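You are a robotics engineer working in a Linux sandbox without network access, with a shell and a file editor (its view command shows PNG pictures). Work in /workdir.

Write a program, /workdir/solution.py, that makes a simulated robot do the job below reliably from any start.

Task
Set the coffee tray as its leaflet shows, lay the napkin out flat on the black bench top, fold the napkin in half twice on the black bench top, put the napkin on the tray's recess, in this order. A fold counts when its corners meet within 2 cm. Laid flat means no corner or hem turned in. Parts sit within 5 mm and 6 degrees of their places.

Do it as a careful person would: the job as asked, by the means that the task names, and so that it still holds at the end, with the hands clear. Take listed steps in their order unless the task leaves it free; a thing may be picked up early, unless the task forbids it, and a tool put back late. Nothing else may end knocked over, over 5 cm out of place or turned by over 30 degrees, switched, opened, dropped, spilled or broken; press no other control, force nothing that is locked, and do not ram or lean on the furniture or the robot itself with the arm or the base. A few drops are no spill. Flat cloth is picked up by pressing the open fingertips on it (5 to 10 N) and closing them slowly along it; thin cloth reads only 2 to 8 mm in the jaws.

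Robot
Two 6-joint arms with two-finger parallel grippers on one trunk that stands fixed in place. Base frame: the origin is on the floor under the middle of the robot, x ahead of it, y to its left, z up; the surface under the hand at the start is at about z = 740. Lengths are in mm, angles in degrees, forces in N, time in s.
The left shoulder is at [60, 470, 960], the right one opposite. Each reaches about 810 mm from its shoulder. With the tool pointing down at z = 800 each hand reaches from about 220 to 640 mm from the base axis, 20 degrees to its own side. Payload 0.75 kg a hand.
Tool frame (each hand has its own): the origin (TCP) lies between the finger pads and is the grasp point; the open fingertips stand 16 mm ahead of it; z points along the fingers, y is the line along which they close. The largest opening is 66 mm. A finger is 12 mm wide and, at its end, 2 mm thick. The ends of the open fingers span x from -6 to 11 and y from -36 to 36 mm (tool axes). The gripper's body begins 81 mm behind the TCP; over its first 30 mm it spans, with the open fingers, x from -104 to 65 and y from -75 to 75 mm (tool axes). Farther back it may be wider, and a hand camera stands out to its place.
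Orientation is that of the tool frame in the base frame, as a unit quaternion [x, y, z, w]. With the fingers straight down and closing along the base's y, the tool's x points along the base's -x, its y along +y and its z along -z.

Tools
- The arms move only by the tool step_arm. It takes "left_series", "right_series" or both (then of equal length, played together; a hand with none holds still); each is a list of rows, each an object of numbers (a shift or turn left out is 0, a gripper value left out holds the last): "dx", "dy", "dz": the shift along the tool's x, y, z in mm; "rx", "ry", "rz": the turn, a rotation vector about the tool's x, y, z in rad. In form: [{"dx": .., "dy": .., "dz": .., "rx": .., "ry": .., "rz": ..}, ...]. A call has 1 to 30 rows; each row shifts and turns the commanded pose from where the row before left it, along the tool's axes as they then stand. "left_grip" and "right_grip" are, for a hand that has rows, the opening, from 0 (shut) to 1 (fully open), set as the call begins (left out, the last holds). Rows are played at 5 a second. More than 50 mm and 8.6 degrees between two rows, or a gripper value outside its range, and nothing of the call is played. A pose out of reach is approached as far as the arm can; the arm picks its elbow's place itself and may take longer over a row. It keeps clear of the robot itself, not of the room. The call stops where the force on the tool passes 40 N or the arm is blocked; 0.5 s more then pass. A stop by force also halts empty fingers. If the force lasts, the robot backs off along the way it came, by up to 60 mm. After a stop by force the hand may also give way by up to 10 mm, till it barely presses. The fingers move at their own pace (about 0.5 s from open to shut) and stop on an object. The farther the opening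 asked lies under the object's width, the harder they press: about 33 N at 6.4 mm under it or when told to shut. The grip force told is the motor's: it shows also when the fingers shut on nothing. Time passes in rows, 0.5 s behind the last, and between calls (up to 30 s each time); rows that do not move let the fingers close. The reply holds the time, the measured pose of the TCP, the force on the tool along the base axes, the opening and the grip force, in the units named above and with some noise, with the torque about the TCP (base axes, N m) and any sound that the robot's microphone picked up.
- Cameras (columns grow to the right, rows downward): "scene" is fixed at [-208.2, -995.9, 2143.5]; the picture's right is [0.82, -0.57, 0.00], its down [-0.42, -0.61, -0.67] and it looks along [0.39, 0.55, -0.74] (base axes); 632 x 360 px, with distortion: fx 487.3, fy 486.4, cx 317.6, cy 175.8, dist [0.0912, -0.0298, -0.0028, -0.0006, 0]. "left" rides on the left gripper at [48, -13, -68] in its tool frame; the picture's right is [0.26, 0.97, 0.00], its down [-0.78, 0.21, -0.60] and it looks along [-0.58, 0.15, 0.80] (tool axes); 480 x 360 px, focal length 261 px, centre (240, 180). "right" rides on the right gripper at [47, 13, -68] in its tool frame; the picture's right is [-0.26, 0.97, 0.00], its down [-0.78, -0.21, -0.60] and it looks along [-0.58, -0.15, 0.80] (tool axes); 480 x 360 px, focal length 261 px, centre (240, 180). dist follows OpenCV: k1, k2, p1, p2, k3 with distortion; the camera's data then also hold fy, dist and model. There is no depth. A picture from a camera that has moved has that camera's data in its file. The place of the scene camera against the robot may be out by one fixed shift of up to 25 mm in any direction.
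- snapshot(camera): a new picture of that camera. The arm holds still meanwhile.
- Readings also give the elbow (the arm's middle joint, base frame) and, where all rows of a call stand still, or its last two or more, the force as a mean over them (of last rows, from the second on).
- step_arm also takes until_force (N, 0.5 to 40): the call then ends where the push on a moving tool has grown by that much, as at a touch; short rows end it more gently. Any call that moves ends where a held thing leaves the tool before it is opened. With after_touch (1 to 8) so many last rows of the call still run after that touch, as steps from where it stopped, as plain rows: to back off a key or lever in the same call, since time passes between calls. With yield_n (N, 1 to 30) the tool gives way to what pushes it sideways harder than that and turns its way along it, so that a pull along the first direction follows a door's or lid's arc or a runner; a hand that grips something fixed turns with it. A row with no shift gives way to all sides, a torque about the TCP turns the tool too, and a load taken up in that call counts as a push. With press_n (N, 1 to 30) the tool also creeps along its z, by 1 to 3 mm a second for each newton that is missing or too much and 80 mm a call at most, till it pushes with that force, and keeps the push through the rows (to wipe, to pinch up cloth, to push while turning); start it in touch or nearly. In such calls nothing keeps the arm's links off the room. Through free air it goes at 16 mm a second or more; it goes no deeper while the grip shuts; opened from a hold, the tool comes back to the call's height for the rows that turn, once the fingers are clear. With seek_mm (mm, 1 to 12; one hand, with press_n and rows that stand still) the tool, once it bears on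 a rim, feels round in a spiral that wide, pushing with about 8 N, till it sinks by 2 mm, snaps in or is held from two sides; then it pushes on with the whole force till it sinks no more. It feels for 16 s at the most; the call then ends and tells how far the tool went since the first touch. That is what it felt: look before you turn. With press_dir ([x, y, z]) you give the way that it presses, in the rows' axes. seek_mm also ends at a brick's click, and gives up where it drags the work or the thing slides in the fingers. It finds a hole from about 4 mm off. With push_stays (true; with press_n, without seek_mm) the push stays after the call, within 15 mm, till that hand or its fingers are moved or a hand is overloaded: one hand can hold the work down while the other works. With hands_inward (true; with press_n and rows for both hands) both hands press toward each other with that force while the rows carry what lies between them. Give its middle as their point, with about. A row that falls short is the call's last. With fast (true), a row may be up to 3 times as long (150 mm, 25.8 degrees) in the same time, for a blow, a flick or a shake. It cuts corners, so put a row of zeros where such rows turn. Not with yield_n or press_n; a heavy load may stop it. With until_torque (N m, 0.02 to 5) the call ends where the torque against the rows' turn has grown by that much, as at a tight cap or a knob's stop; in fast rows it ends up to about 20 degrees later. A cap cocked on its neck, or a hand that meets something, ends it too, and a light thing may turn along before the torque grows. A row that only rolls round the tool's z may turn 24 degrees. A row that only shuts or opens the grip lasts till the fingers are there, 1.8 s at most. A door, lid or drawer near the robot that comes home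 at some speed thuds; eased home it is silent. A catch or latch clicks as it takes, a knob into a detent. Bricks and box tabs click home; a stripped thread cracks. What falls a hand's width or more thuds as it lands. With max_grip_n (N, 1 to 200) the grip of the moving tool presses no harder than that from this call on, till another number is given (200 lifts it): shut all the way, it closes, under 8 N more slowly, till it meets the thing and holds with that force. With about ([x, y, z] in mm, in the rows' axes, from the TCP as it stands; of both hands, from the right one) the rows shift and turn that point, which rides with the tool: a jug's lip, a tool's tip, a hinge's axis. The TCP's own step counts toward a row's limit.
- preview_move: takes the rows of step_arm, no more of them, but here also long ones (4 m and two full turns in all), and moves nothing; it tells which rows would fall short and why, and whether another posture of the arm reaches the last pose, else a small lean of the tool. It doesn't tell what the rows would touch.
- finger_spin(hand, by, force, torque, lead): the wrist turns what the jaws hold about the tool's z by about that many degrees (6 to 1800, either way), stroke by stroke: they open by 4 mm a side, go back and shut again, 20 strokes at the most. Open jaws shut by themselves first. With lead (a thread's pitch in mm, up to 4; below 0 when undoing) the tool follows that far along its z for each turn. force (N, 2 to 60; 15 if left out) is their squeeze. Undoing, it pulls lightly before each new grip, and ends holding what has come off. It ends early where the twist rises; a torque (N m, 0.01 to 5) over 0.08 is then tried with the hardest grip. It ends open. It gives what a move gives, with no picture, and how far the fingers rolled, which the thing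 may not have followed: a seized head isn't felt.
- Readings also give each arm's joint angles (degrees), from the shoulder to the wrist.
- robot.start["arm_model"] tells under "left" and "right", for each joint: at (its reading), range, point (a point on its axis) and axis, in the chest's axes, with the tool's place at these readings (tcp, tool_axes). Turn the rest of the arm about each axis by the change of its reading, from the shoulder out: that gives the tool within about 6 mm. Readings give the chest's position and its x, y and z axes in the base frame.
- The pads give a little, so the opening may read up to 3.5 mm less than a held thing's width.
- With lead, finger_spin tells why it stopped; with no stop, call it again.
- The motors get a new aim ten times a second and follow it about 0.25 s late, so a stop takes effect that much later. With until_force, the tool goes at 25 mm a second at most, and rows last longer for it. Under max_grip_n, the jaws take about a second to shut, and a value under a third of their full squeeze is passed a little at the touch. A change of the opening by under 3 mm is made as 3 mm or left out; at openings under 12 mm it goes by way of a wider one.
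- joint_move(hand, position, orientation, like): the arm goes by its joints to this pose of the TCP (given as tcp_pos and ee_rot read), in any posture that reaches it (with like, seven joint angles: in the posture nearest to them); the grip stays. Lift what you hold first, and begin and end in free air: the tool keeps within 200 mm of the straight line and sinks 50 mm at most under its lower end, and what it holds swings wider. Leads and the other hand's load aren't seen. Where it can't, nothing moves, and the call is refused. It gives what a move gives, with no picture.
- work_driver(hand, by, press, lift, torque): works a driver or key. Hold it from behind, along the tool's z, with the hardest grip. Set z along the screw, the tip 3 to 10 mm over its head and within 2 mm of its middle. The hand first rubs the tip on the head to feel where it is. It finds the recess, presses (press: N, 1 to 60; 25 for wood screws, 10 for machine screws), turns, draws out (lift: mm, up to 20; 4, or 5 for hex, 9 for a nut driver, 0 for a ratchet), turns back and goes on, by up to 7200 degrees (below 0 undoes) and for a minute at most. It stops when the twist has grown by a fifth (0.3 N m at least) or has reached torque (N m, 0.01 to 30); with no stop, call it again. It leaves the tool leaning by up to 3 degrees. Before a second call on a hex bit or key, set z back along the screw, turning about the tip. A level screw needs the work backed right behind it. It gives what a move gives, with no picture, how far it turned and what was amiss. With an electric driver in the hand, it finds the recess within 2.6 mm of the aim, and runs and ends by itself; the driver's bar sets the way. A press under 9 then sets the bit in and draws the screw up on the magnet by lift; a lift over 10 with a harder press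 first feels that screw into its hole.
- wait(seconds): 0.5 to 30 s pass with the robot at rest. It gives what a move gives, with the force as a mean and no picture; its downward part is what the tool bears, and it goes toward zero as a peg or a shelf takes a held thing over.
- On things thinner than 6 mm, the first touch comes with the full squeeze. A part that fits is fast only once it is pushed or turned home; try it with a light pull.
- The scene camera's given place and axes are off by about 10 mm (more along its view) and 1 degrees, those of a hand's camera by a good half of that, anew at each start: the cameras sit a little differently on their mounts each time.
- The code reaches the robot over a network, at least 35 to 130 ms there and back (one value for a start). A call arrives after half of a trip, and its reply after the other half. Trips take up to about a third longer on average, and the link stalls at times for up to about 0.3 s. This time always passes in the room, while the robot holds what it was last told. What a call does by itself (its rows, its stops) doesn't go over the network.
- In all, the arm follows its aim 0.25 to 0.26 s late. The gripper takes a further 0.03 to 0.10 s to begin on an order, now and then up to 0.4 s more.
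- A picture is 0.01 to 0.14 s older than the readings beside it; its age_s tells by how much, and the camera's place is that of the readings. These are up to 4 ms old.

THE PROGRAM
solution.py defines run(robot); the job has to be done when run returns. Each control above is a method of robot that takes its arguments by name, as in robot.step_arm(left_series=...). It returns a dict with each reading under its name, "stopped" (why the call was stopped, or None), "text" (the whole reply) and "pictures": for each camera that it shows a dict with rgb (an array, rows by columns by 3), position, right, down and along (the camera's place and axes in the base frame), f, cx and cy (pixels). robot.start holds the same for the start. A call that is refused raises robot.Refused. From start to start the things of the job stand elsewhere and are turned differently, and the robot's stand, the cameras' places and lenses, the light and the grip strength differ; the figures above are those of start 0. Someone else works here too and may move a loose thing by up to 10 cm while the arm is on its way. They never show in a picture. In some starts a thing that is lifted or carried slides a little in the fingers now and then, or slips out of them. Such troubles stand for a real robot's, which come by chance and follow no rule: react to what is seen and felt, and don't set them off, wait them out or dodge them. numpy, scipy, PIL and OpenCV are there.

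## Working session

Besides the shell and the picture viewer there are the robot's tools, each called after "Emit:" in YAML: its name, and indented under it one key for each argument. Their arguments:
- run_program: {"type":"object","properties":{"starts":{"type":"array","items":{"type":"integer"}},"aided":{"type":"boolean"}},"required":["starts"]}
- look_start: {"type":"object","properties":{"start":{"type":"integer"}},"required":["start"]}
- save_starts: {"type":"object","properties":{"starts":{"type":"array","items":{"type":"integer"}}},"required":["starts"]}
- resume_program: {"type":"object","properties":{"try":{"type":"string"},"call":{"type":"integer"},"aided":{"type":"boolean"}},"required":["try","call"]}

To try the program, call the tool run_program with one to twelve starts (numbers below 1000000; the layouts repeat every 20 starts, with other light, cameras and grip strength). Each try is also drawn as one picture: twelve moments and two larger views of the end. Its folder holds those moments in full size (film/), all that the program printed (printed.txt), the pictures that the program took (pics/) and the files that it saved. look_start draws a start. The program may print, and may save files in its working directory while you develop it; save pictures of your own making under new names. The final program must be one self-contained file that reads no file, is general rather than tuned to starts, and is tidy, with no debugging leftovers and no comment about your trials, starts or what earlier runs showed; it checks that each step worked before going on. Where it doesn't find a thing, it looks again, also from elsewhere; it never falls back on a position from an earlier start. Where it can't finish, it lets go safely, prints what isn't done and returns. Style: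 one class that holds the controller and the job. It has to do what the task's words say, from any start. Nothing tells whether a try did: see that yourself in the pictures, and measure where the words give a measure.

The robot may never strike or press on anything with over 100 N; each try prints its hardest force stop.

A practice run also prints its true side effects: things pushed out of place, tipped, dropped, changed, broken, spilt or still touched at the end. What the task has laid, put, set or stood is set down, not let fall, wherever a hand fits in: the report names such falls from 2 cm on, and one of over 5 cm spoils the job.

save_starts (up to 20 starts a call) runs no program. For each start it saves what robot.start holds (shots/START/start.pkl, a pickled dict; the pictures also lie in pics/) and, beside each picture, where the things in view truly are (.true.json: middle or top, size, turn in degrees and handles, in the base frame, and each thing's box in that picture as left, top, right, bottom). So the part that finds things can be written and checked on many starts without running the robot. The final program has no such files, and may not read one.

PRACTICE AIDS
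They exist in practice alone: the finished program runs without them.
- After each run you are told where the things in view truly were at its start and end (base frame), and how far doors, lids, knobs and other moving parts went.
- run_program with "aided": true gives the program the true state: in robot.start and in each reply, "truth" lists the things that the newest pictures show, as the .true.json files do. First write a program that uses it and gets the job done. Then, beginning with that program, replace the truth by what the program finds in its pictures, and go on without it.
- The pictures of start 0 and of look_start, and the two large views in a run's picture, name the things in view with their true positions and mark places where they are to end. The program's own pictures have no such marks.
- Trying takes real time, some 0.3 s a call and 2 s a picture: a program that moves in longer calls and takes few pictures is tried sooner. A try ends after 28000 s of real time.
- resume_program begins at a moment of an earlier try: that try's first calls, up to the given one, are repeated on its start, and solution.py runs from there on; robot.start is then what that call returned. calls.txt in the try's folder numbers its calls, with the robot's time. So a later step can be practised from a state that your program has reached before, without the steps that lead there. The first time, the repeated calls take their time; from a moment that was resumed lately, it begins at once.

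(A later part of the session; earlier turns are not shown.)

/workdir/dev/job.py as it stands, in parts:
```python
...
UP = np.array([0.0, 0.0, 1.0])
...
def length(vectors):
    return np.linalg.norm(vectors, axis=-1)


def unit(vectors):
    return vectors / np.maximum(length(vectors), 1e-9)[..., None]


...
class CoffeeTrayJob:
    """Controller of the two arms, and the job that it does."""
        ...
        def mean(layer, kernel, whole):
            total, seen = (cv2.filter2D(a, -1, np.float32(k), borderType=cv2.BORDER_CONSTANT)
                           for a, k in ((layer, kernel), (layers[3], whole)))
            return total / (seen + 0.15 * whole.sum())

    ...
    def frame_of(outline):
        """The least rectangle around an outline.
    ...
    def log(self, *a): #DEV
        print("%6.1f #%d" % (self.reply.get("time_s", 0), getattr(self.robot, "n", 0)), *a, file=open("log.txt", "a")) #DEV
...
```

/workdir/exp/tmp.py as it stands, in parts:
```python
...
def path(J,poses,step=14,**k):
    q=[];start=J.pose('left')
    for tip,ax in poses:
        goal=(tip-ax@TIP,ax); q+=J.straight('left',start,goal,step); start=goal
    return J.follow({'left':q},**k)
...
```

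View /tmp/m.png

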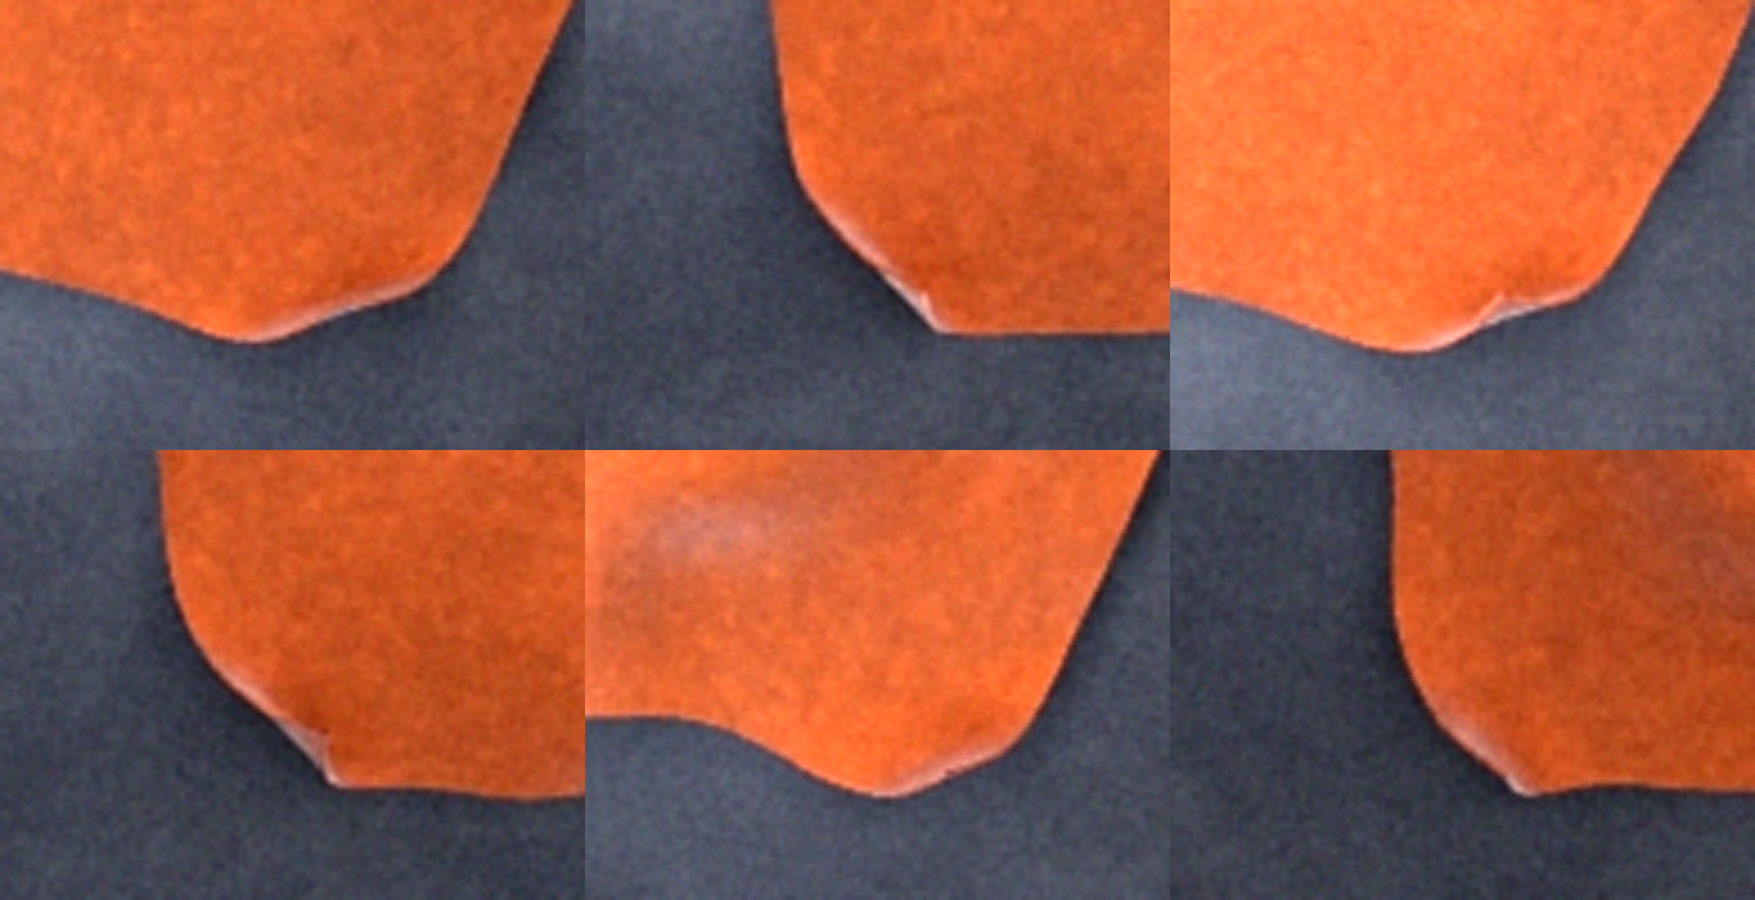

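```bash
cd /workdir; cat > dev/curl.py <<'EOF'
import glob,re,sys,numpy as np,ast
for d in sorted(glob.glob('/workdir/runs/*_start*')):
    if not (int(sys.argv[1])<=int(d.split('/')[-1][:3])<=int(sys.argv[2])): continue
    try: L=open(d+'/log.txt').read().split('\n')
    except: continue
    out=[];last=None
    for l in L:
        m=re.search(r'#(\d+) TRUTH (survey \S+|from) (\[\[.*\]\]) (\S+)',l)
        if not m: continue
        C=np.array(ast.literal_eval(m[3]))
        if m[2]=='from':
            if last: out.append(last); last=None
            out.append('K%d'%np.linalg.norm(C[:,:2],axis=1).argmin())
        elif float(m[4])>0.85: last='%s(%s)'%(C[:,2].tolist(),m[4])
    if last: out.append(last)
    if sum(o[0]=='[' for o in out)>=int(sys.argv[3]): print(d.split('/')[-1],' '.join(out))
EOF
python3 dev/curl.py 60 110 2; echo; python3 dev/curl.py 88 95 1 | tail -40
```

```text
094_start3 K1 [6, 1, 1, 5](0.9) K0 K1 [1, 1, 1, 1](0.92)
095_start7 K2 [1, 6, 1, 1](0.97) K3 [1, 1, 5, 3](0.96)

088_start0 K1 K3 [5, 11, 1, 1](0.97) K1 K3
088_start10 K1 K0 K3 K0 K3 K1 K1 K1 K2 [6, 1, 9, 1](0.96)
088_start12 K1 K2 K2 K1 K2 K0 K0 K0 K0 K1 [8, 1, 3, 1](0.88)
088_start33 K1 [1, 2, 1, 1](0.96) K0 K1 K0 K2 K0 K0 K1 K1 K2 K2
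088_start5 K0 K1 K3 [2, 1, 4, 1](0.97)
089_start0 K3 K2 [21, 3, 2, 2](0.94)
089_start2 K2 K0 [6, 3, 10, 1](0.96)
091_start2 K2 [1, 7, 1, 2](0.94)
092_start0 K3 [1, 11, 2, 1](0.97)
092_start3 K0 [1, 8, 1, 4](0.96)
092_start4 K2 [1, 2, 9, 4](0.98)
092_start7 K2 [4, 3, 3, 1](0.97)
093_start0 K3 [12, 12, 1, 1](0.98)
093_start1 K2 K3 K3 [4, 3, 7, 1](0.95)
093_start2 K2 K0 [1, 2, 1, 1](0.96)
093_start3 K1 [11, 19, 13, 14](0.98)
093_start4 K1 K3 K3 [1, 1, 1, 1](0.88)
093_start5 K1 [1, 1, 7, 1](0.96)
093_start7 K2 K1 [18, 1, 5, 3](0.87)
094_start0 K3 K2 [1, 1, 1, 4](0.97)
094_start1 K2 [1, 11, 2, 1](0.95) K3
094_start10 K3 [1, 3, 3, 17](0.94)
094_start11 K2 K3 [10, 1, 5, 3](0.96)
094_start12 K0 K0 K1 [1, 1, 7, 24](0.88)
094_start3 K1 [6, 1, 1, 5](0.9) K0 K1 [1, 1, 1, 1](0.92)
094_start5 K1 [1, 1, 1, 1](0.96)
094_start7 K2 K1 [1, 7, 3, 2](0.88)
094_start9 K3 [6, 1, 1, 1](0.98) K3
095_start0 K3 [1, 7, 7, 4](0.99)
095_start1 K2 [9, 12, 10, 1](0.98)
095_start10 K3 K0 K3 K0 [1, 15, 1, 4](0.96)
095_start11 K2 K3 [5, 1, 11, 1](0.98)
095_start12 K0 [1, 1, 6, 5](0.96)
095_start2 K2 [1, 9, 2, 1](0.97)
095_start3 K0 [1, 19, 1, 6](0.97)
095_start5 K0 [1, 5, 2, 5](0.95)
095_start6 K3 [5, 1, 1, 15](0.88)
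095_start7 K2 [1, 6, 1, 1](0.97) K3 [1, 1, 5, 3](0.96)
```

```bash
cd /workdir; cat > dev/curl2.py <<'EOF'
import glob,re,sys,numpy as np,ast,collections
R=collections.defaultdict(list)
for d in sorted(glob.glob('/workdir/runs/*_start*')):
    try: L=open(d+'/log.txt').read().split('\n')
    except: continue
    out=[];best=None
    for l in L+['#0 TRUTH from [[0]] 0']:
        m=re.search(r'#(\d+) TRUTH (survey \S+|from) (\[\[.*\]\]) (\S+)',l)
        if not m: continue
        C=np.array(ast.literal_eval(m[3]))
        if m[2]=='from':
            if best: R[int(d.split('start')[1])%20].append(best[1]); best=None
        elif float(m[4])>0.88 and (not best or float(m[4])>=best[0]):
            s=np.cross(C[1]-C[0],C[2]-C[1])[2]>0
            sides=[int(np.linalg.norm((C[i]-C[i-3])[:2])) for i in range(4)]
            best=(float(m[4]),'%s %s z%s s%s %s'%(d.split('/')[-1][:3],'+' if s else '-',C[:,2].tolist(),sides,m[4]))
for k in sorted(R):
    print('layout',k)
    for r in sorted(set(R[k]),key=lambda r:r[4]+r)[:12]: print('   ',r)
EOF
python3 dev/curl2.py
```

```text
layout 0
    047 + z[751, 741, 741, 763] s[288, 287, 280, 289] 0.97
    089 + z[15, 3, 1, 4] s[263, 256, 289, 283] 0.96
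    094 + z[1, 1, 1, 4] s[273, 261, 283, 293] 0.97
    088 - z[5, 11, 1, 1] s[281, 276, 291, 293] 0.98
    092 - z[1, 11, 2, 1] s[285, 282, 294, 292] 0.97
    093 - z[12, 12, 1, 1] s[280, 288, 297, 288] 0.98
    095 - z[1, 7, 7, 4] s[293, 290, 291, 292] 0.99
layout 1
    093 - z[4, 3, 7, 1] s[288, 281, 292, 293] 0.95
    094 - z[1, 11, 2, 1] s[288, 288, 289, 288] 0.95
    095 - z[9, 12, 10, 1] s[285, 286, 292, 287] 0.98
layout 2
    091 + z[1, 7, 1, 2] s[281, 292, 280, 282] 0.94
    093 + z[1, 2, 1, 1] s[290, 288, 279, 290] 0.96
    050 - z[739, 749, 742, 741] s[294, 280, 237, 205] 0.89
    075 - z[742, 759, 749, 743] s[289, 280, 282, 284] 0.93
    089 - z[6, 3, 10, 1] s[266, 264, 284, 286] 0.96
    095 - z[1, 9, 2, 1] s[280, 291, 289, 286] 0.97
layout 3
    094 + z[1, 1, 1, 1] s[296, 290, 282, 228] 0.92
    092 - z[1, 8, 1, 4] s[285, 288, 284, 291] 0.96
    093 - z[11, 19, 13, 14] s[288, 279, 273, 285] 0.98
    094 - z[6, 1, 1, 5] s[248, 228, 283, 291] 0.9
    095 - z[1, 19, 1, 6] s[264, 276, 290, 290] 0.97
    111 - z[1, 19, 19, 10] s[271, 265, 276, 291] 0.93
layout 4
    092 + z[1, 2, 9, 4] s[294, 291, 284, 290] 0.98
layout 5
    088 + z[1, 1, 4, 1] s[293, 293, 296, 294] 0.98
    093 + z[1, 1, 5, 1] s[295, 290, 290, 287] 0.98
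    094 + z[1, 1, 1, 1] s[280, 275, 290, 288] 0.97
    075 - z[741, 741, 745, 741] s[271, 281, 289, 292] 0.94
    095 - z[1, 5, 2, 5] s[291, 286, 289, 292] 0.95
layout 6
    095 + z[5, 1, 1, 17] s[293, 264, 282, 289] 0.94
layout 7
    048 + z[747, 741, 744, 743] s[294, 296, 292, 296] 0.98
    053 + z[741, 741, 751, 741] s[297, 285, 279, 260] 0.93
    055 + z[747, 741, 744, 743] s[294, 296, 292, 296] 0.98
    094 + z[2, 7, 7, 2] s[235, 293, 286, 278] 0.89
    075 - z[758, 741, 741, 741] s[288, 286, 277, 276] 0.92
    080 - z[18, 1, 1, 2] s[287, 290, 287, 286] 0.97
    092 - z[4, 3, 3, 1] s[290, 290, 292, 292] 0.97
    095 - z[1, 1, 5, 3] s[277, 277, 266, 264] 0.97
    095 - z[1, 6, 1, 1] s[291, 287, 293, 290] 0.97
layout 9
    094 + z[6, 1, 1, 1] s[288, 294, 295, 292] 0.98
    053 - z[749, 756, 754, 741] s[270, 250, 246, 248] 0.89
    054 - z[748, 760, 741, 741] s[272, 272, 246, 275] 0.89
layout 10
    088 - z[6, 1, 9, 1] s[282, 292, 289, 290] 0.96
    094 - z[1, 2, 3, 17] s[245, 296, 292, 273] 0.97
    095 - z[1, 21, 1, 3] s[276, 273, 295, 294] 0.97
layout 11
    075 + z[741, 744, 741, 750] s[290, 275, 292, 281] 0.95
    077 + z[1, 1, 1, 8] s[291, 292, 294, 292] 0.98
    078 + z[1, 1, 1, 8] s[291, 293, 294, 292] 0.98
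    079 + z[1, 1, 1, 8] s[291, 293, 294, 292] 0.98
    094 + z[10, 1, 5, 3] s[279, 292, 287, 290] 0.96
    095 + z[5, 1, 11, 1] s[291, 291, 267, 273] 0.98
layout 12
    095 - z[1, 1, 6, 5] s[289, 289, 282, 288] 0.96
layout 13
    088 + z[1, 2, 1, 1] s[287, 280, 290, 293] 0.96
```

```bash
cd /workdir; cat > dev/chamfer.py <<'EOF'
import glob,re,sys,numpy as np,ast,cv2,runpy
sys.path.insert(0,'/workdir/dev'); from job import *
rows=[]
for d in sorted(glob.glob('/workdir/runs/*_start*')):
    if not (int(sys.argv[1])<=int(d.split('/')[-1][:3])<=int(sys.argv[2])): continue
    try: L=open(d+'/log.txt').read().split('\n')
    except: continue
    for l in L:
        m=re.search(r'#(\d+) TRUTH survey (\S+) (\[\[.*\]\]) (\S+)',l)
        if not m or float(m[2])<0.93: continue
        C=np.array(ast.literal_eval(m[3]),float); im=cv2.imread(d+'/map_%03d_survey.png'%int(m[1])).astype(np.float32)
        b,g,r=np.moveaxis(im+8,-1,0); mask=(np.log(r/g)>0.3)&(np.log(r/b)>0.45); mask=cv2.morphologyEx(mask.astype(np.uint8),cv2.MORPH_CLOSE,np.ones((5,5)))
        c=max(cv2.findContours(mask,cv2.RETR_EXTERNAL,cv2.CHAIN_APPROX_NONE)[0],key=cv2.contourArea)[:,0]
        P=np.c_[c[:,1]-40.,c[:,0]-90.,0*c[:,0]]; o=Record(points=P,middle=P.mean(0)); f=CoffeeTrayJob.frame_of(o)
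        out=[]
        for k in range(4):
            lines=[]
            for j in (k-1,(k+1)%4):
                a=unit(f.tips[j]-f.tips[k]); s=(P-f.tips[k])@a; t=np.cross(a,P-f.tips[k])[:,2]; on=(s>45)&(s<150)&(abs(t)<40)
                p=np.polyfit(s[on],t[on],1); n=np.cross(UP,a); lines.append((f.tips[k]+p[1]*n,unit(a+p[0]*n)))
            (a,da),(b_,db)=lines; X=a+da*np.cross(b_-a,db)[2]/np.cross(da,db)[2]
            miss=((X-P)@f.outward[k]).min()
            i=length(C[:,:2]-f.tips[k][:2]).argmin(); tin=(X-C[i])[:2]@f.outward[k][:2]
            out.append('%3d/%3d z%-2d'%(miss,tin,C[i,2]))
        print(d.split('/')[-1][:3],d.split('start')[1].rjust(2),m[1].rjust(3),m[2],' | '.join(out),length(np.roll(f.tips,-1,0)-f.tips).round().astype(int))
EOF
python3 dev/chamfer.py 92 95 | awk 'NR%1==0' | head -70
```

```text
092  0 115 0.97   0/ -2 z1  |   3/  2 z1  |  -1/ -3 z2  |   9/  4 z11 [288 289 280 284]
092  3  93 0.93  -3/ -8 z3  |   6/ 12 z8  |   6/  7 z1  |   0/ -5 z4  [288 279 291 278]
092  3 104 0.96   0/ -5 z1  |   5/ 12 z8  |   7/  9 z1  |  -1/ -6 z4  [296 283 287 284]
092  4  93 0.97  -1/ -2 z1  | -27/  3 z2  |  -1/  2 z9  |   1/  2 z4  [325 311 281 294]
092  7  79 0.94  10/  3 z1  |   3/  1 z1  |  -3/  1 z3  |   1/  0 z8  [281 287 289 268]
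092  7  91 0.95   4/  1 z4  |   2/  1 z1  |   0/  0 z3  |   1/  0 z5  [291 278 285 291]
092  7 103 0.97   3/  0 z4  |   5/  3 z1  |   0/  1 z3  |   1/ -1 z3  [290 288 290 289]
093  0 139 0.95   3/  3 z14 |   7/  7 z1  |   1/ -1 z1  |   3/ -1 z11 [286 286 290 269]
093  0 151 0.97   4/  5 z13 |   4/  6 z1  |   0/ -1 z1  |   0/ -3 z8  [283 287 295 285]
093  0 162 0.96   0/ -1 z10 |   6/  7 z1  |   2/  0 z1  |   1/ -3 z8  [276 291 292 282]
093  0 174 0.97   2/  1 z11 |   4/  6 z1  |   0/ -2 z1  |   0/ -2 z8  [281 290 294 287]
093  0 295 0.93   7/  5 z11 |   3/  4 z1  |   1/  0 z1  | -14/-11 z3  [280 293 266 277]
093  0 306 0.94   6/  1 z9  |   3/  5 z1  |   2/ -2 z-1 |  -6/ -5 z3  [285 287 270 276]
093  0 317 0.96   5/  2 z12 |   4/  6 z1  |   0/ -3 z1  |   0/ -2 z3  [288 290 268 281]
093  0 329 0.98   4/  0 z12 |   3/  4 z1  |   0/ -2 z1  |   6/  2 z8  [287 292 286 274]
093  0 340 0.98   3/  1 z12 |   3/  5 z1  |   0/ -2 z1  |   9/  3 z12 [285 294 285 279]
093  1 222 0.93  -1/  1 z3  |   0/  0 z4  |  -3/ -6 z1  |   3/  4 z8  [287 278 287 284]
093  1 234 0.95  -1/  1 z3  |   0/  0 z4  |   4/  1 z1  |   1/  3 z7  [289 293 290 284]
093  2 196 0.94   7/  4 z1  |   4/  4 z1  |  16/ 11 z1  |  -1/ -6 z5  [283 293 272 280]
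093  2 208 0.94  14/  9 z1  |   5/  4 z1  |  16/ 11 z1  |   0/ -4 z2  [269 289 279 282]
093  2 221 0.94  10/  9 z-4 |   5/  5 z1  |  14/ 10 z1  |  -2/ -5 z3  [282 288 273 288]
093  2 236 0.94   5/  3 z1  |   5/ 11 z1  |  17/ 13 z1  |  -2/ -6 z3  [285 288 280 282]
093  2 248 0.95   9/  6 z1  |   4/  4 z1  |  13/  9 z1  |   0/ -4 z2  [276 293 277 287]
093  3  88 0.96   0/ -6 z4  |   1/ 10 z15 |  -5/  3 z8  |   6/  2 z3  [285 279 289 290]
093  3 165 0.95   6/  0 z12 |   2/ 12 z16 |   2/ 11 z9  |   2/  1 z13 [288 293 265 278]
093  3 178 0.97   6/  0 z13 |   3/ 12 z15 |  -2/  5 z9  |  10/  8 z1  [285 286 282 281]
093  3 193 0.98   6/  0 z13 |   1/ 12 z15 |   2/ 11 z9  |   7/  3 z12 [290 290 288 277]
093  3 205 0.98   2/ -3 z5  |   0/ 10 z14 |   1/ 11 z9  |   6/  3 z13 [292 288 285 284]
093  3 252 0.93  13/  6 z5  |   0/ 10 z18 |   2/ 16 z13 |  -8/ -5 z1  [278 292 279 282]
093  3 265 0.94  13/  6 z6  |   1/ 11 z18 |  -9/  3 z13 |  -2/  1 z1  [277 289 281 292]
093  3 280 0.99   4/ -2 z7  |   0/ 11 z18 |   2/ 17 z13 |   6/  2 z12 [286 292 289 281]
093  3 334 0.94   2/ -3 z12 |   0/ 10 z18 |   1/ 14 z13 |  10/  6 z14 [274 290 279 268]
093  3 348 0.98   7/  1 z14 |   0/ 11 z18 |   2/ 13 z13 |   7/  5 z7  [275 289 288 283]
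093  3 359 0.99   6/  0 z13 |  -1/ 12 z18 |   1/ 13 z13 |  10/  7 z13 [280 293 288 279]
093  3 375 0.99   3/ -2 z8  |  -1/ 11 z17 |  -1/ 11 z13 |  10/  7 z13 [285 289 287 286]
093  3 390 0.99   1/  0 z8  |  -1/ 13 z19 |   1/ 13 z13 |  11/  7 z13 [292 292 290 280]
093  3 406 0.99   2/ -2 z8  |   0/ 12 z19 |   0/ 13 z13 |  11/  7 z13 [284 290 291 286]
093  3 461 0.93  -1/ -7 z12 |   0/ 13 z19 |   0/ 11 z13 |  10/  7 z14 [274 291 280 266]
093  3 476 0.99   1/  1 z13 |   0/ 15 z18 |   0/ 11 z13 |  10/  6 z14 [289 293 289 282]
093  3 489 0.99   4/  0 z14 |   3/ 16 z19 |   0/ 11 z13 |   9/  5 z13 [281 292 289 282]
093  3 504 0.99   0/ -3 z9  |   2/ 16 z18 |  -1/ 10 z13 |   5/  1 z9  [286 292 289 286]
093  3 519 0.99   0/ -5 z10 |   3/ 17 z18 |   0/ 10 z11 |   8/  5 z14 [284 294 290 281]
093  3 534 0.99   5/  4 z13 |   0/ 15 z19 |   0/  9 z11 |  10/  4 z14 [291 294 293 276]
093  5  84 0.97   4/  3 z1  |  18/ 13 z1  | -11/-64 z1  |   6/ 17 z-9 [282 298 199 294]
093  5  95 0.98   3/  3 z1  | -10/-14 z1  | -902/-962 z1  |  53/ 56 z1  [291 195 309 285]
093  5 126 0.93  -7/-10 z9  | -10/-14 z1  | -82/-135 z1  |  38/ 43 z1  [280 212 294 277]Traceback (most recent call last):
  File "/workdir/dev/chamfer.py", line 20, in <module>
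    p=np.polyfit(s[on],t[on],1); n=np.cross(UP,a); lines.append((f.tips[k]+p[1]*n,unit(a+p[0]*n)))
    raise TypeError("expected non-empty vector for x")
TypeError: expected non-empty vector for x
```

```bash
cd /workdir; wc -l src/*.py; cat src/00_head.py src/05_helpers.py src/10_arm.py
```

```text
    80 src/00_head.py
    90 src/05_helpers.py
   241 src/10_arm.py
   113 src/20_camera.py
   236 src/30_tray.py
    73 src/40_room.py
   189 src/42_parts_see.py
   291 src/45_parts_move.py
   130 src/50_napkin.py
   191 src/60_cloth.py
   285 src/65_spread.py
   321 src/70_fold.py
    46 src/80_dev.py
     4 src/90_run.py
  2290 total
"""Sets the coffee tray, then spreads the napkin, folds it twice and lays it in the tray's recess.

Lengths are in mm and angles in degrees.  Poses are (position, rotation matrix) in the base frame.
The tray doubles as a calibration target: every picture of it refines a model of each arm's errors.
"""
import itertools
from types import SimpleNamespace as Record

import cv2
import numpy as np
from scipy import ndimage
from scipy.spatial.transform import Rotation

UP = np.array([0.0, 0.0, 1.0])
SIDE = {"left": -1, "right": 1}
OTHER = {"left": "right", "right": "left"}

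# Arm: link lengths, joint limits kept a little inside the true ones, and the joints' softness.
UPPER_ARM, ELBOW_OFFSET, FOREARM, HAND = 300.0, 60.0, 300.0, 200.0
JOINT_LOW = np.array([-100.0, -60.0, 27.0, -150.0, 12.0, -168.0])
JOINT_HIGH = np.array([100.0, 70.5, 160.0, 150.0, 120.0, 168.0])
COMPLIANCE = np.array([1.0, 0.19, 0.21, 3.0, 1.2, 3.0])  # degrees per N m
STAND_X = 256.0  # how near a low gripper's body may come to the robot's stand
FREE_FORCE = 2.0  # the upward force that friction makes a hand read on its way down

# Gripper, in the tool frame; a finger's y counts outward from half the opening.
OPENING = 66.0
GRIP = 20.0  # squeeze on the parts, N
TIP = np.array([2.5, 0.0, 16.5])
FINGER_SECTIONS = ((17.0, -2.0, 8.0, 0.0, 2.5), (-36.0, -24.0, 27.0, 4.0, 26.0), (-70.0, -22.0, 22.0, 4.0, 27.0))
BODY_BOXES = (((-23, -76, -99), (21, 76, -75)), ((15, -26, -96), (68, 26, -66)), ((-118, -23, -138), (-20, 23, -95)),
              ((-40, -32, -230), (32, 32, -95)))

# Spread of the arm errors: joint offsets, base shift, base lean, camera shift, camera turn.
ERROR_SPREAD = np.array([0.7, 0.7, 1.0, 2.5, 2.0, 2.0, 5, 5, 3, 0.35, 0.35, 5, 5, 5, 0.8, 0.8, 0.8])
ERRORS = {"left": np.arange(17), "right": np.arange(17, 34)}
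TRAY_POSE = np.arange(34, 37)

# Tray, in its own frame: u points from the recess to the seats, v to the left.
BENCH_Z, RECESS_Z, PLATE_Z, RIM_Z = 740.0, 748.0, 755.0, 758.0
TRAY_HALF = np.array([172.0, 115.0])
PLATE_U, RECESS_U = 26.0, -69.0
SEATS = {"glass": (132.5, 72.8, 21.1), "dish": (132.5, 0.0, 25.6), "pumpkin": (132.5, -72.8, 23.1),
         "pot": (61.7, 72.8, 25.4), "jug": (61.7, 0.0, 19.6), "saucer": (61.7, -72.8, 27.4)}

# The parts in the leaflet's order.
#   rim: height, then the radii of the edges seen there; bulge: half height of a rounded body; skirt: a disc's thickness
#   hue: log(R/G), log(G/B) and log brightness against the bench; patch: the radii between which that colour shows
#   grip: width, fingertips' height and pad depth of the hold; lug: reach and radius of a handle or spout
#   on: the part that carries it; foot: the height of its foot when set; yaw and period: its turn when set
PARTS = {name: Record(**{"bulge": 0.0, "skirt": 0.0, "lug": None, "on": None, "foot": RECESS_Z, "yaw": None, "period": 360.0, **spec})
         for name, spec in dict(
    glass=dict(radius=23.0, height=72.0, rim=(72.0, 21.3, 23.1), hue=(0.0, 0.0, 0.1), patch=(0, 20), grip=(45, 51, 9)),
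    dish=dict(radius=24.5, height=12.0, rim=(11.5, 22.0, 24.8), hue=(0.23, 0.8, 0.4), patch=(0, 22), grip=(49, 5.5, 3)),
    candle=dict(radius=19.0, height=22.0, rim=(22.0, 19.1), hue=(0.02, 0.08, 1.1), patch=(0, 18), grip=(38, 11, 5),
                on="dish", foot=752.0),
    pumpkin=dict(radius=25.5, height=46.0, rim=(19.0, 25.0), hue=(0.55, 0.85, 0.45), patch=(6, 22), grip=(49, 13, 6),
                 bulge=21.0, yaw=0.0, period=36.0),
    pot=dict(radius=25.0, height=38.0, rim=(38.0, 22.0, 24.8), hue=(0.42, 0.1, 0.2), patch=(22.5, 25), grip=(49, 19, 9)),
    lid=dict(radius=26.0, height=26.0, rim=(12.0, 26.0), hue=(0.15, 0.24, 0.65), patch=(0, 24), grip=(17, 16, 4),
             skirt=4.0, on="pot", foot=779.0),
    jug=dict(radius=20.5, height=52.0, rim=(52.0, 15.0, 18.3), hue=(0.02, 0.08, 1.0), patch=(15, 18), grip=(36.5, 36, 12),
             lug=(18.0, 6.0), yaw=90.0),
    saucer=dict(radius=29.0, height=16.0, rim=(16.0, 29.1), hue=(0.02, 0.08, 1.0), patch=(0, 28), grip=(57, 9, 4)),
    cup=dict(radius=26.5, height=50.0, rim=(50.0, 23.8, 26.7), hue=(-0.22, 0.14, 0.2), patch=(24, 26.5), grip=(53, 31, 9),
             lug=(35.0, 9.0), yaw=-90.0, on="saucer", foot=753.0),
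).items()}

HEADINGS, TILTS = np.arange(-180.0, 180.0, 6.0), np.arange(-42.0, 52.0, 3.0)  # the holds that are tried

# The bench in the frame of the tray as first seen: where parts may stand and where the napkin has room (each as near
# right and far left corner), the wall, the two leaning leaflets (foot, end, side) and the next table's things.
PARTS_AREA = np.array([[-215.0, -312.0], [350.0, 115.0]])
BENCH_FREE = np.array([[-205.0, 117.0], [222.0, 500.0]])
WALL_U = 378.0
LEAFLETS = ((218.0, 90.0, 1), (170.0, -308.0, -1))
CLUTTER_V, CLUTTER_Z = -335.0, 772.0

NAPKIN = 296.0  # side
EDGE = 390.0  # the bench's left edge, from the right side of its free part

def turn(axis, degrees):
    """Rotation matrix about the x, y or z axis."""
    c, s = np.cos(np.radians(degrees)), np.sin(np.radians(degrees))
    if axis == "x":
        return np.array([[1, 0, 0], [0, c, -s], [0, s, c]])
    if axis == "y":
        return np.array([[c, 0, s], [0, 1, 0], [-s, 0, c]])
    return np.array([[c, -s, 0], [s, c, 0], [0, 0, 1]])


def spin(vector):
    """Rotation matrix of a rotation vector in degrees."""
    return cv2.Rodrigues(np.radians(np.asarray(vector, float)))[0]


def spin_vector(matrix):
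    return np.degrees(Rotation.from_matrix(matrix).as_rotvec())


def tool_axes(heading, tilt=0.0):
    """Tool orientation whose camera looks toward `heading`; a positive tilt leans the fingers that way."""
    return turn("z", heading) @ turn("y", 180.0 - tilt)


def wrap(degrees, period=360.0):
    return (degrees + period / 2) % period - period / 2


def bearing(vector):
    return np.degrees(np.arctan2(vector[1], vector[0]))


def direction(degrees):
    """Level unit vector (or vectors) at the given bearing."""
    a = np.radians(degrees)
    return np.stack([np.cos(a), np.sin(a), np.zeros_like(a)], -1)


def length(vectors):
    return np.linalg.norm(vectors, axis=-1)


def unit(vectors):
    return vectors / np.maximum(length(vectors), 1e-9)[..., None]


def at_height(point, z):
    return np.array([point[0], point[1], z], float)


def at_height_all(points, z):
    return points * [1, 1, 0] + z * UP


def box_corners(low, high):
    return np.array(np.meshgrid(*zip(low, high), indexing="ij"), float).reshape(3, -1).T


def sample(image, pixels, outside=0.0):
    """Bilinear samples of an image at an array of (column, row) positions."""
    flat = np.clip(pixels, -1e4, 1e4).reshape(-1, pixels.shape[-2], 2).astype(np.float32)
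    values = cv2.remap(image, flat, None, cv2.INTER_LINEAR, borderValue=(outside,) * 4)
    return values.reshape(pixels.shape[:-1] + image.shape[2:])


class CoffeeTrayJob:
    """Controller of the two arms, and the job that it does."""

    class Trouble(Exception):
        """A step that cannot be finished."""

    def __init__(self, robot):
        self.robot = robot
        self.reading, self.gap, self.command, self.mount = {}, {}, {}, {}
        self.note(robot.start)
        for hand in SIDE:
            position, axes = self.command[hand] = self.reading[hand]
            eye, eye_axes = self.given_pose(robot.start["pictures"][hand])
            self.mount[hand] = axes.T @ (eye - position), axes.T @ eye_axes
        self.estimate = np.zeros(37)
        self.sightings = []
        self.trace = [] #DEV
        self.covariance = np.eye(34) #DEV
        self.parts, self.heading, self.twist, self.skins = {}, {}, {}, {}
        self.done = []
        self.friction = {hand: np.zeros((2, 6)) for hand in SIDE}
        self.adrift = set()
        self.caught = False

    # ---------------------------------------------------------------- kinematics

    @staticmethod
    def shoulder(hand):
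        return np.array([60.0, -470.0 * SIDE[hand], 960.0])

    def forward(self, hand, q):
        """Tool pose of the ideal arm."""
        side = SIDE[hand]
        axes = turn("z", side * q[0]) @ turn("y", q[1])
        position = self.shoulder(hand) + axes @ [ELBOW_OFFSET, 0.0, UPPER_ARM]
        axes = axes @ turn("y", q[2])
        position = position + FOREARM * axes[:, 2]
        axes = axes @ turn("z", side * q[3]) @ turn("y", q[4]) @ turn("z", side * q[5])
        return position + HAND * axes[:, 2], axes

    def inverse(self, hand, position, axes):
        """Joint angles of the ideal arm, elbow up; a pose out of reach gives the stretched arm."""
        side, upper = SIDE[hand], np.hypot(ELBOW_OFFSET, UPPER_ARM)
        wrist = position - HAND * axes[:, 2] - self.shoulder(hand)
        bend = np.arccos(np.clip((wrist @ wrist - upper ** 2 - FOREARM ** 2) / (2 * upper * FOREARM), -1, 1))
        crook = np.arctan2(ELBOW_OFFSET, UPPER_ARM)
        lean = np.arctan2(np.hypot(*wrist[:2]), wrist[2])
        lean -= np.arctan2(FOREARM * np.sin(bend), upper + FOREARM * np.cos(bend))
        swing = np.arctan2(wrist[1], wrist[0])
        m = (turn("z", np.degrees(swing)) @ turn("y", np.degrees(lean + bend))).T @ axes
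        return np.degrees([side * swing, lean - crook, bend + crook, side * np.arctan2(m[1, 2], m[0, 2]),
                           np.arccos(np.clip(m[2, 2], -1, 1)), side * np.arctan2(m[2, 1], -m[2, 0])])

    def true_pose(self, hand, q, errors=None):
        """Where the tool really is when the joints read q."""
        errors = self.estimate[ERRORS[hand]] if errors is None else errors
        position, axes = self.forward(hand, q + errors[:6])
        lean, base = spin([errors[9], errors[10], 0.0]), self.shoulder(hand)
        return base + errors[6:9] + lean @ (position - base), lean @ axes

    def joints_for(self, hand, position, axes):
        """The joint readings at which the tool really has this pose."""
        errors = self.estimate[ERRORS[hand]]
        lean, base = spin([errors[9], errors[10], 0.0]), self.shoulder(hand)
        return self.inverse(hand, base + lean.T @ (position - base - errors[6:9]), lean.T @ axes) - errors[:6]

    def reaches(self, hand, position, axes, margin=0.0):
        """Whether the joints allow this pose, with the gripper clear of the robot's stand."""
        q = self.joints_for(hand, position, axes)
        x, _, z = self.forward(hand, q)[0] - 100 * axes[:, 2]
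        clear = z > 1000 or x > STAND_X - 0.45 * max(z - 857, 0)
        return bool(clear and np.all(q > JOINT_LOW + margin) and np.all(q < JOINT_HIGH - margin))

    def joints(self, hand):
        return self.inverse(hand, *self.reading[hand])

    def pose(self, hand):
        return self.true_pose(hand, self.joints(hand))

    def camera_on_tool(self, hand, errors=None):
        errors = self.estimate[ERRORS[hand]] if errors is None else errors
        return self.mount[hand][0] + errors[11:14], spin(errors[14:17]) @ self.mount[hand][1]

    # ---------------------------------------------------------------- motion

    def note(self, reply):
        for hand in SIDE:
            axes = Rotation.from_quat(reply[hand + "_ee_rot"]).as_matrix()
            self.reading[hand] = np.array(reply[hand + "_tcp_pos"], float), axes
            self.gap[hand] = reply[hand + "_finger_gap"]
        self.reply = reply

    def dead_band(self, hand, q):
        """Middle and half width of the range in which a joint's command may lie off its angle at rest."""
        upper, fore, tool = np.sin(np.radians([q[1] + 11.3, q[1] + q[2], q[1] + q[2] + q[4]]))
        weight = 6.2 * upper + 3.6 * fore + 0.65 * tool + 0.12  # rough torque at the shoulder, N m
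        low, high = self.friction[hand]
        half = np.array([0.1, 0.45 + 0.05 * weight, 0.3, 0.15, 0.2, 0.2])
        return (np.array([0.0, -0.1 - 0.15 * weight, -0.25, 0.0, 0.0, 0.0]) + (high + low) / 2,
                np.maximum(half + (high - low) / 2, 0.4 * half))

    def play(self, aims, gap=None, step=48.0, **options):
        """Sends each hand in `aims` through its commanded joint angles; tells whether no stop came."""
        rows, poses = {hand: [] for hand in aims}, {hand: [self.command[hand]] for hand in aims}
        for postures in zip(*aims.values()):
            moves = []
            for hand, q in zip(aims, postures):
                (position, axes), (goal, goal_axes) = poses[hand][-1], self.forward(hand, q)
                moves.append((goal - position, spin_vector(axes.T @ goal_axes)))
            count = int(max(max(1, np.ceil(length(a) / step), np.ceil(length(b) / 8.4)) for a, b in moves))
            for hand, (shift, rotation) in zip(aims, moves):
                for _ in range(count):
                    position, axes = poses[hand][-1]
                    values = np.r_[axes.T @ shift, np.radians(rotation)] / count
                    rows[hand].append(dict(zip(("dx", "dy", "dz", "rx", "ry", "rz"), values.tolist())))
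                    poses[hand].append((position + shift / count, axes @ spin(rotation / count)))
        if gap is not None:
            options.update({hand + "_grip": float(np.clip(gap / OPENING, 0, 1)) for hand in aims})
        for first in range(0, max(map(len, rows.values())), 30):
            series = {hand + "_series": rows[hand][first:first + 30] for hand in aims}
            self.note(self.robot.step_arm(**series, **options))
            if self.reply["stopped"] or any("out of reach" in key for key in self.reply):
                self.command.update({hand: self.reading[hand] for hand in aims})
                self.adrift.update(aims)
                self.log("STOPPED", self.reply["stopped"], [v for k, v in self.reply.items() if "out of reach" in k]) #DEV
                return False
            self.command.update({hand: poses[hand][:first + 31][-1] for hand in aims})
        return True

    def give(self, hand, q, force):
        """Angles by which the soft joints must be led for the fingertips to exert this force."""
        poses = [self.forward(hand, q + 0.01 * e) for e in np.vstack([np.zeros(6), np.eye(6)])]
        tips = np.array([position + axes @ TIP for position, axes in poses])
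        return COMPLIANCE * ((tips[1:] - tips[0]) @ force) / np.radians(0.01) / 1000

    def follow(self, paths, rest=0, **options):
        """Moves each hand through the joint angles of its path, leading each joint by its friction.

        `rest` more rows let the arm come to a stand, and the friction is learnt from where it does.
        """
        aims, ways = {hand: [] for hand in paths}, {}
        for hand, path in paths.items():
            if hand in self.adrift and self.tip(hand)[2] > RIM_Z + 60:
                self.take_posture(hand, self.joints(hand))
            first = before = self.joints(hand)
            middle, half = self.dead_band(hand, before)
            drag = np.clip((self.inverse(hand, *self.command[hand]) - before - middle) / half, -1, 1)
            for q in path + path[-1:] * rest:
                middle, half = self.dead_band(hand, q)
                drag = np.clip(drag + (q - before) / 0.12, -1, 1)
                aims[hand].append(q + middle + half * drag)
                before = q
            ways[hand] = np.where((before - first) * drag > 1.0, np.trunc(drag), 0)
        if not self.play(aims, **options):
            return False
        for hand, way in ways.items():
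            if rest and hand not in self.adrift and self.tip(hand)[2] > BENCH_Z + 10:
                short = np.clip(paths[hand][-1] - self.joints(hand), -0.6, 0.6)
                self.friction[hand] += 0.3 * short * np.array([way < 0, way > 0])
        return True

    def bear_down(self, hand, force, floor, tries=5):
        """Leads the fingertips down until they press with this force; `floor` is where they should touch."""
        felt = self.reply[hand + "_ft_force"][2] - FREE_FORCE
        for _ in range(tries):
            q, (position, axes) = self.joints(hand), self.pose(hand)
            air = np.clip(self.tip(hand)[2] - floor, 0, 8) if felt < 2.5 else 0.0
            lead = self.joints_for(hand, position - air * UP, axes) - q + self.give(hand, q, (felt - force) * UP)
            aim = self.inverse(hand, *self.command[hand]) + lead
            if not self.play({hand: [aim, aim, aim]}):
                return False
            felt = self.reply.get(hand + "_mean force", self.reply[hand + "_ft_force"])[2] - FREE_FORCE
            if felt > force - 1.5:
                return True
        return False

    def straight(self, hand, start, goal, step):
        """Joint angles along the straight line between two tool poses."""
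        rotation = spin_vector(start[1].T @ goal[1])
        count = int(max(1, np.ceil(length(goal[0] - start[0]) / step), np.ceil(length(rotation) / 7.0)))
        return [self.joints_for(hand, start[0] + (goal[0] - start[0]) * t, start[1] @ spin(rotation * t))
                for t in np.arange(1, count + 1) / count]

    def sweep(self, hand, start, goal, step=38.0):
        """Joint angles evenly spaced between two postures."""
        ways = [self.forward(hand, start + (goal - start) * t) for t in np.linspace(0, 1, 5)]
        travel = sum(length(b[0] - a[0]) for a, b in zip(ways, ways[1:]))
        turning = sum(length(spin_vector(a[1].T @ b[1])) for a, b in zip(ways, ways[1:]))
        count = int(max(1, np.ceil(travel / step), np.ceil(turning / 7.2)))
        return [start + (goal - start) * t for t in np.arange(1, count + 1) / count]

    def line_to(self, hand, position, axes=None, step=25.0, **options):
        start = self.pose(hand)
        goal = np.asarray(position, float), start[1] if axes is None else axes
        return self.follow({hand: self.straight(hand, start, goal, step)}, **options)

    def swing_to(self, hand, position, axes, **options):
        """Takes an empty hand to a pose by its joints, arching over what stands in the way."""
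        start, goal = self.joints(hand), self.joints_for(hand, np.asarray(position, float), axes)
        path = self.sweep(hand, start, goal)
        share = np.arange(1, len(path) + 1) / len(path)

        def room(q):
            pose = self.true_pose(hand, q)
            return min(self.clearance(*pose, OPENING), self.room_beside(hand, *pose))

        least = min(25.0, room(start) - 2, room(goal) - 2)
        arches = [list(path - np.outer(np.sqrt(4 * share * (1 - share)), [0, arch, 0, 0, 0, 0])) for arch in range(0, 31, 5)]
        clear = next((arch for arch in arches if all(room(q) > least for q in arch)), None)
        if not clear: self.log("NO ARCH", hand, [round(min(map(room, arch))) for arch in arches], round(least)) #DEV
        return self.follow({hand: clear or max(arches, key=lambda arch: min(map(room, arch)))}, **options)

    def set_gap(self, hand, gap, **options):
        return self.play({hand: [self.inverse(hand, *self.command[hand])]}, gap=gap, **options)

    def take_posture(self, hand, q):
        """Commands joint angles outright, which also makes the commanded pose known after a stop."""
        position, axes = self.forward(hand, q + self.dead_band(hand, q)[0])
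        try:
            self.note(self.robot.joint_move(hand=hand, position=position.tolist(), like=np.insert(q, 2, 0).tolist(),
                                            orientation=Rotation.from_matrix(axes).as_quat().tolist()))
            self.command[hand] = self.reading[hand] if self.reply["stopped"] else (position, axes)
            self.adrift.discard(hand)
            return not self.reply["stopped"]
        except self.robot.Refused as refusal:
            self.log("REFUSED", refusal) #DEV
            return False

    def settle(self, hand, position, axes, point=np.zeros(3), within=(0.8, 1.5, 1.0), tries=6):
        """Works a point of the tool onto its place against the joints' friction.

        `within` holds the level distance, the height and the angle that may remain.
        """
        scale, boldness, step = np.repeat(within, (2, 1, 3)), np.full(6, 0.7), np.zeros(6)

        def miss(q):
            now, now_axes = self.true_pose(hand, q)
            return np.r_[now + now_axes @ point - position - axes @ point, spin_vector(now_axes @ axes.T)] / scale

        for attempt in range(tries + 1):
            q = self.joints(hand)
            left = miss(q)
            self.trace.append(left * scale) #DEV
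            if max(length(left[:2]), abs(left[2]), length(left[3:])) < 1:
                return True
            slopes = np.array([miss(q + 0.01 * e) - left for e in np.eye(6)]).T / 0.01
            before, step = step, -np.linalg.solve(slopes.T @ slopes + np.diag([1, 8, 3, 1, 1, 1]), slopes.T @ left)
            boldness[step * before < -0.01] *= 0.6
            aim = self.inverse(hand, *self.command[hand])
            middle, half = self.dead_band(hand, q)
            slack = np.maximum(half - np.sign(step) * (aim - q - middle), 0) * (np.abs(step) > 0.25 * half)
            if attempt == tries or not self.play({hand: [aim + step + boldness * np.sign(step) * slack] * 4}):
                return False

    def park(self, hand):
        position = np.array([270.0, -440.0 * SIDE[hand], 1020.0])
        for _ in range(3):
            if length(self.pose(hand)[0] - position) < 40 or self.swing_to(hand, position, tool_axes(0)):
                return
            self.line_to(hand, self.pose(hand)[0] + [0, -70 * SIDE[hand], 20])

    def use(self, hand):
        """Gives one hand the whole bench."""
        self.park(OTHER[hand])
```

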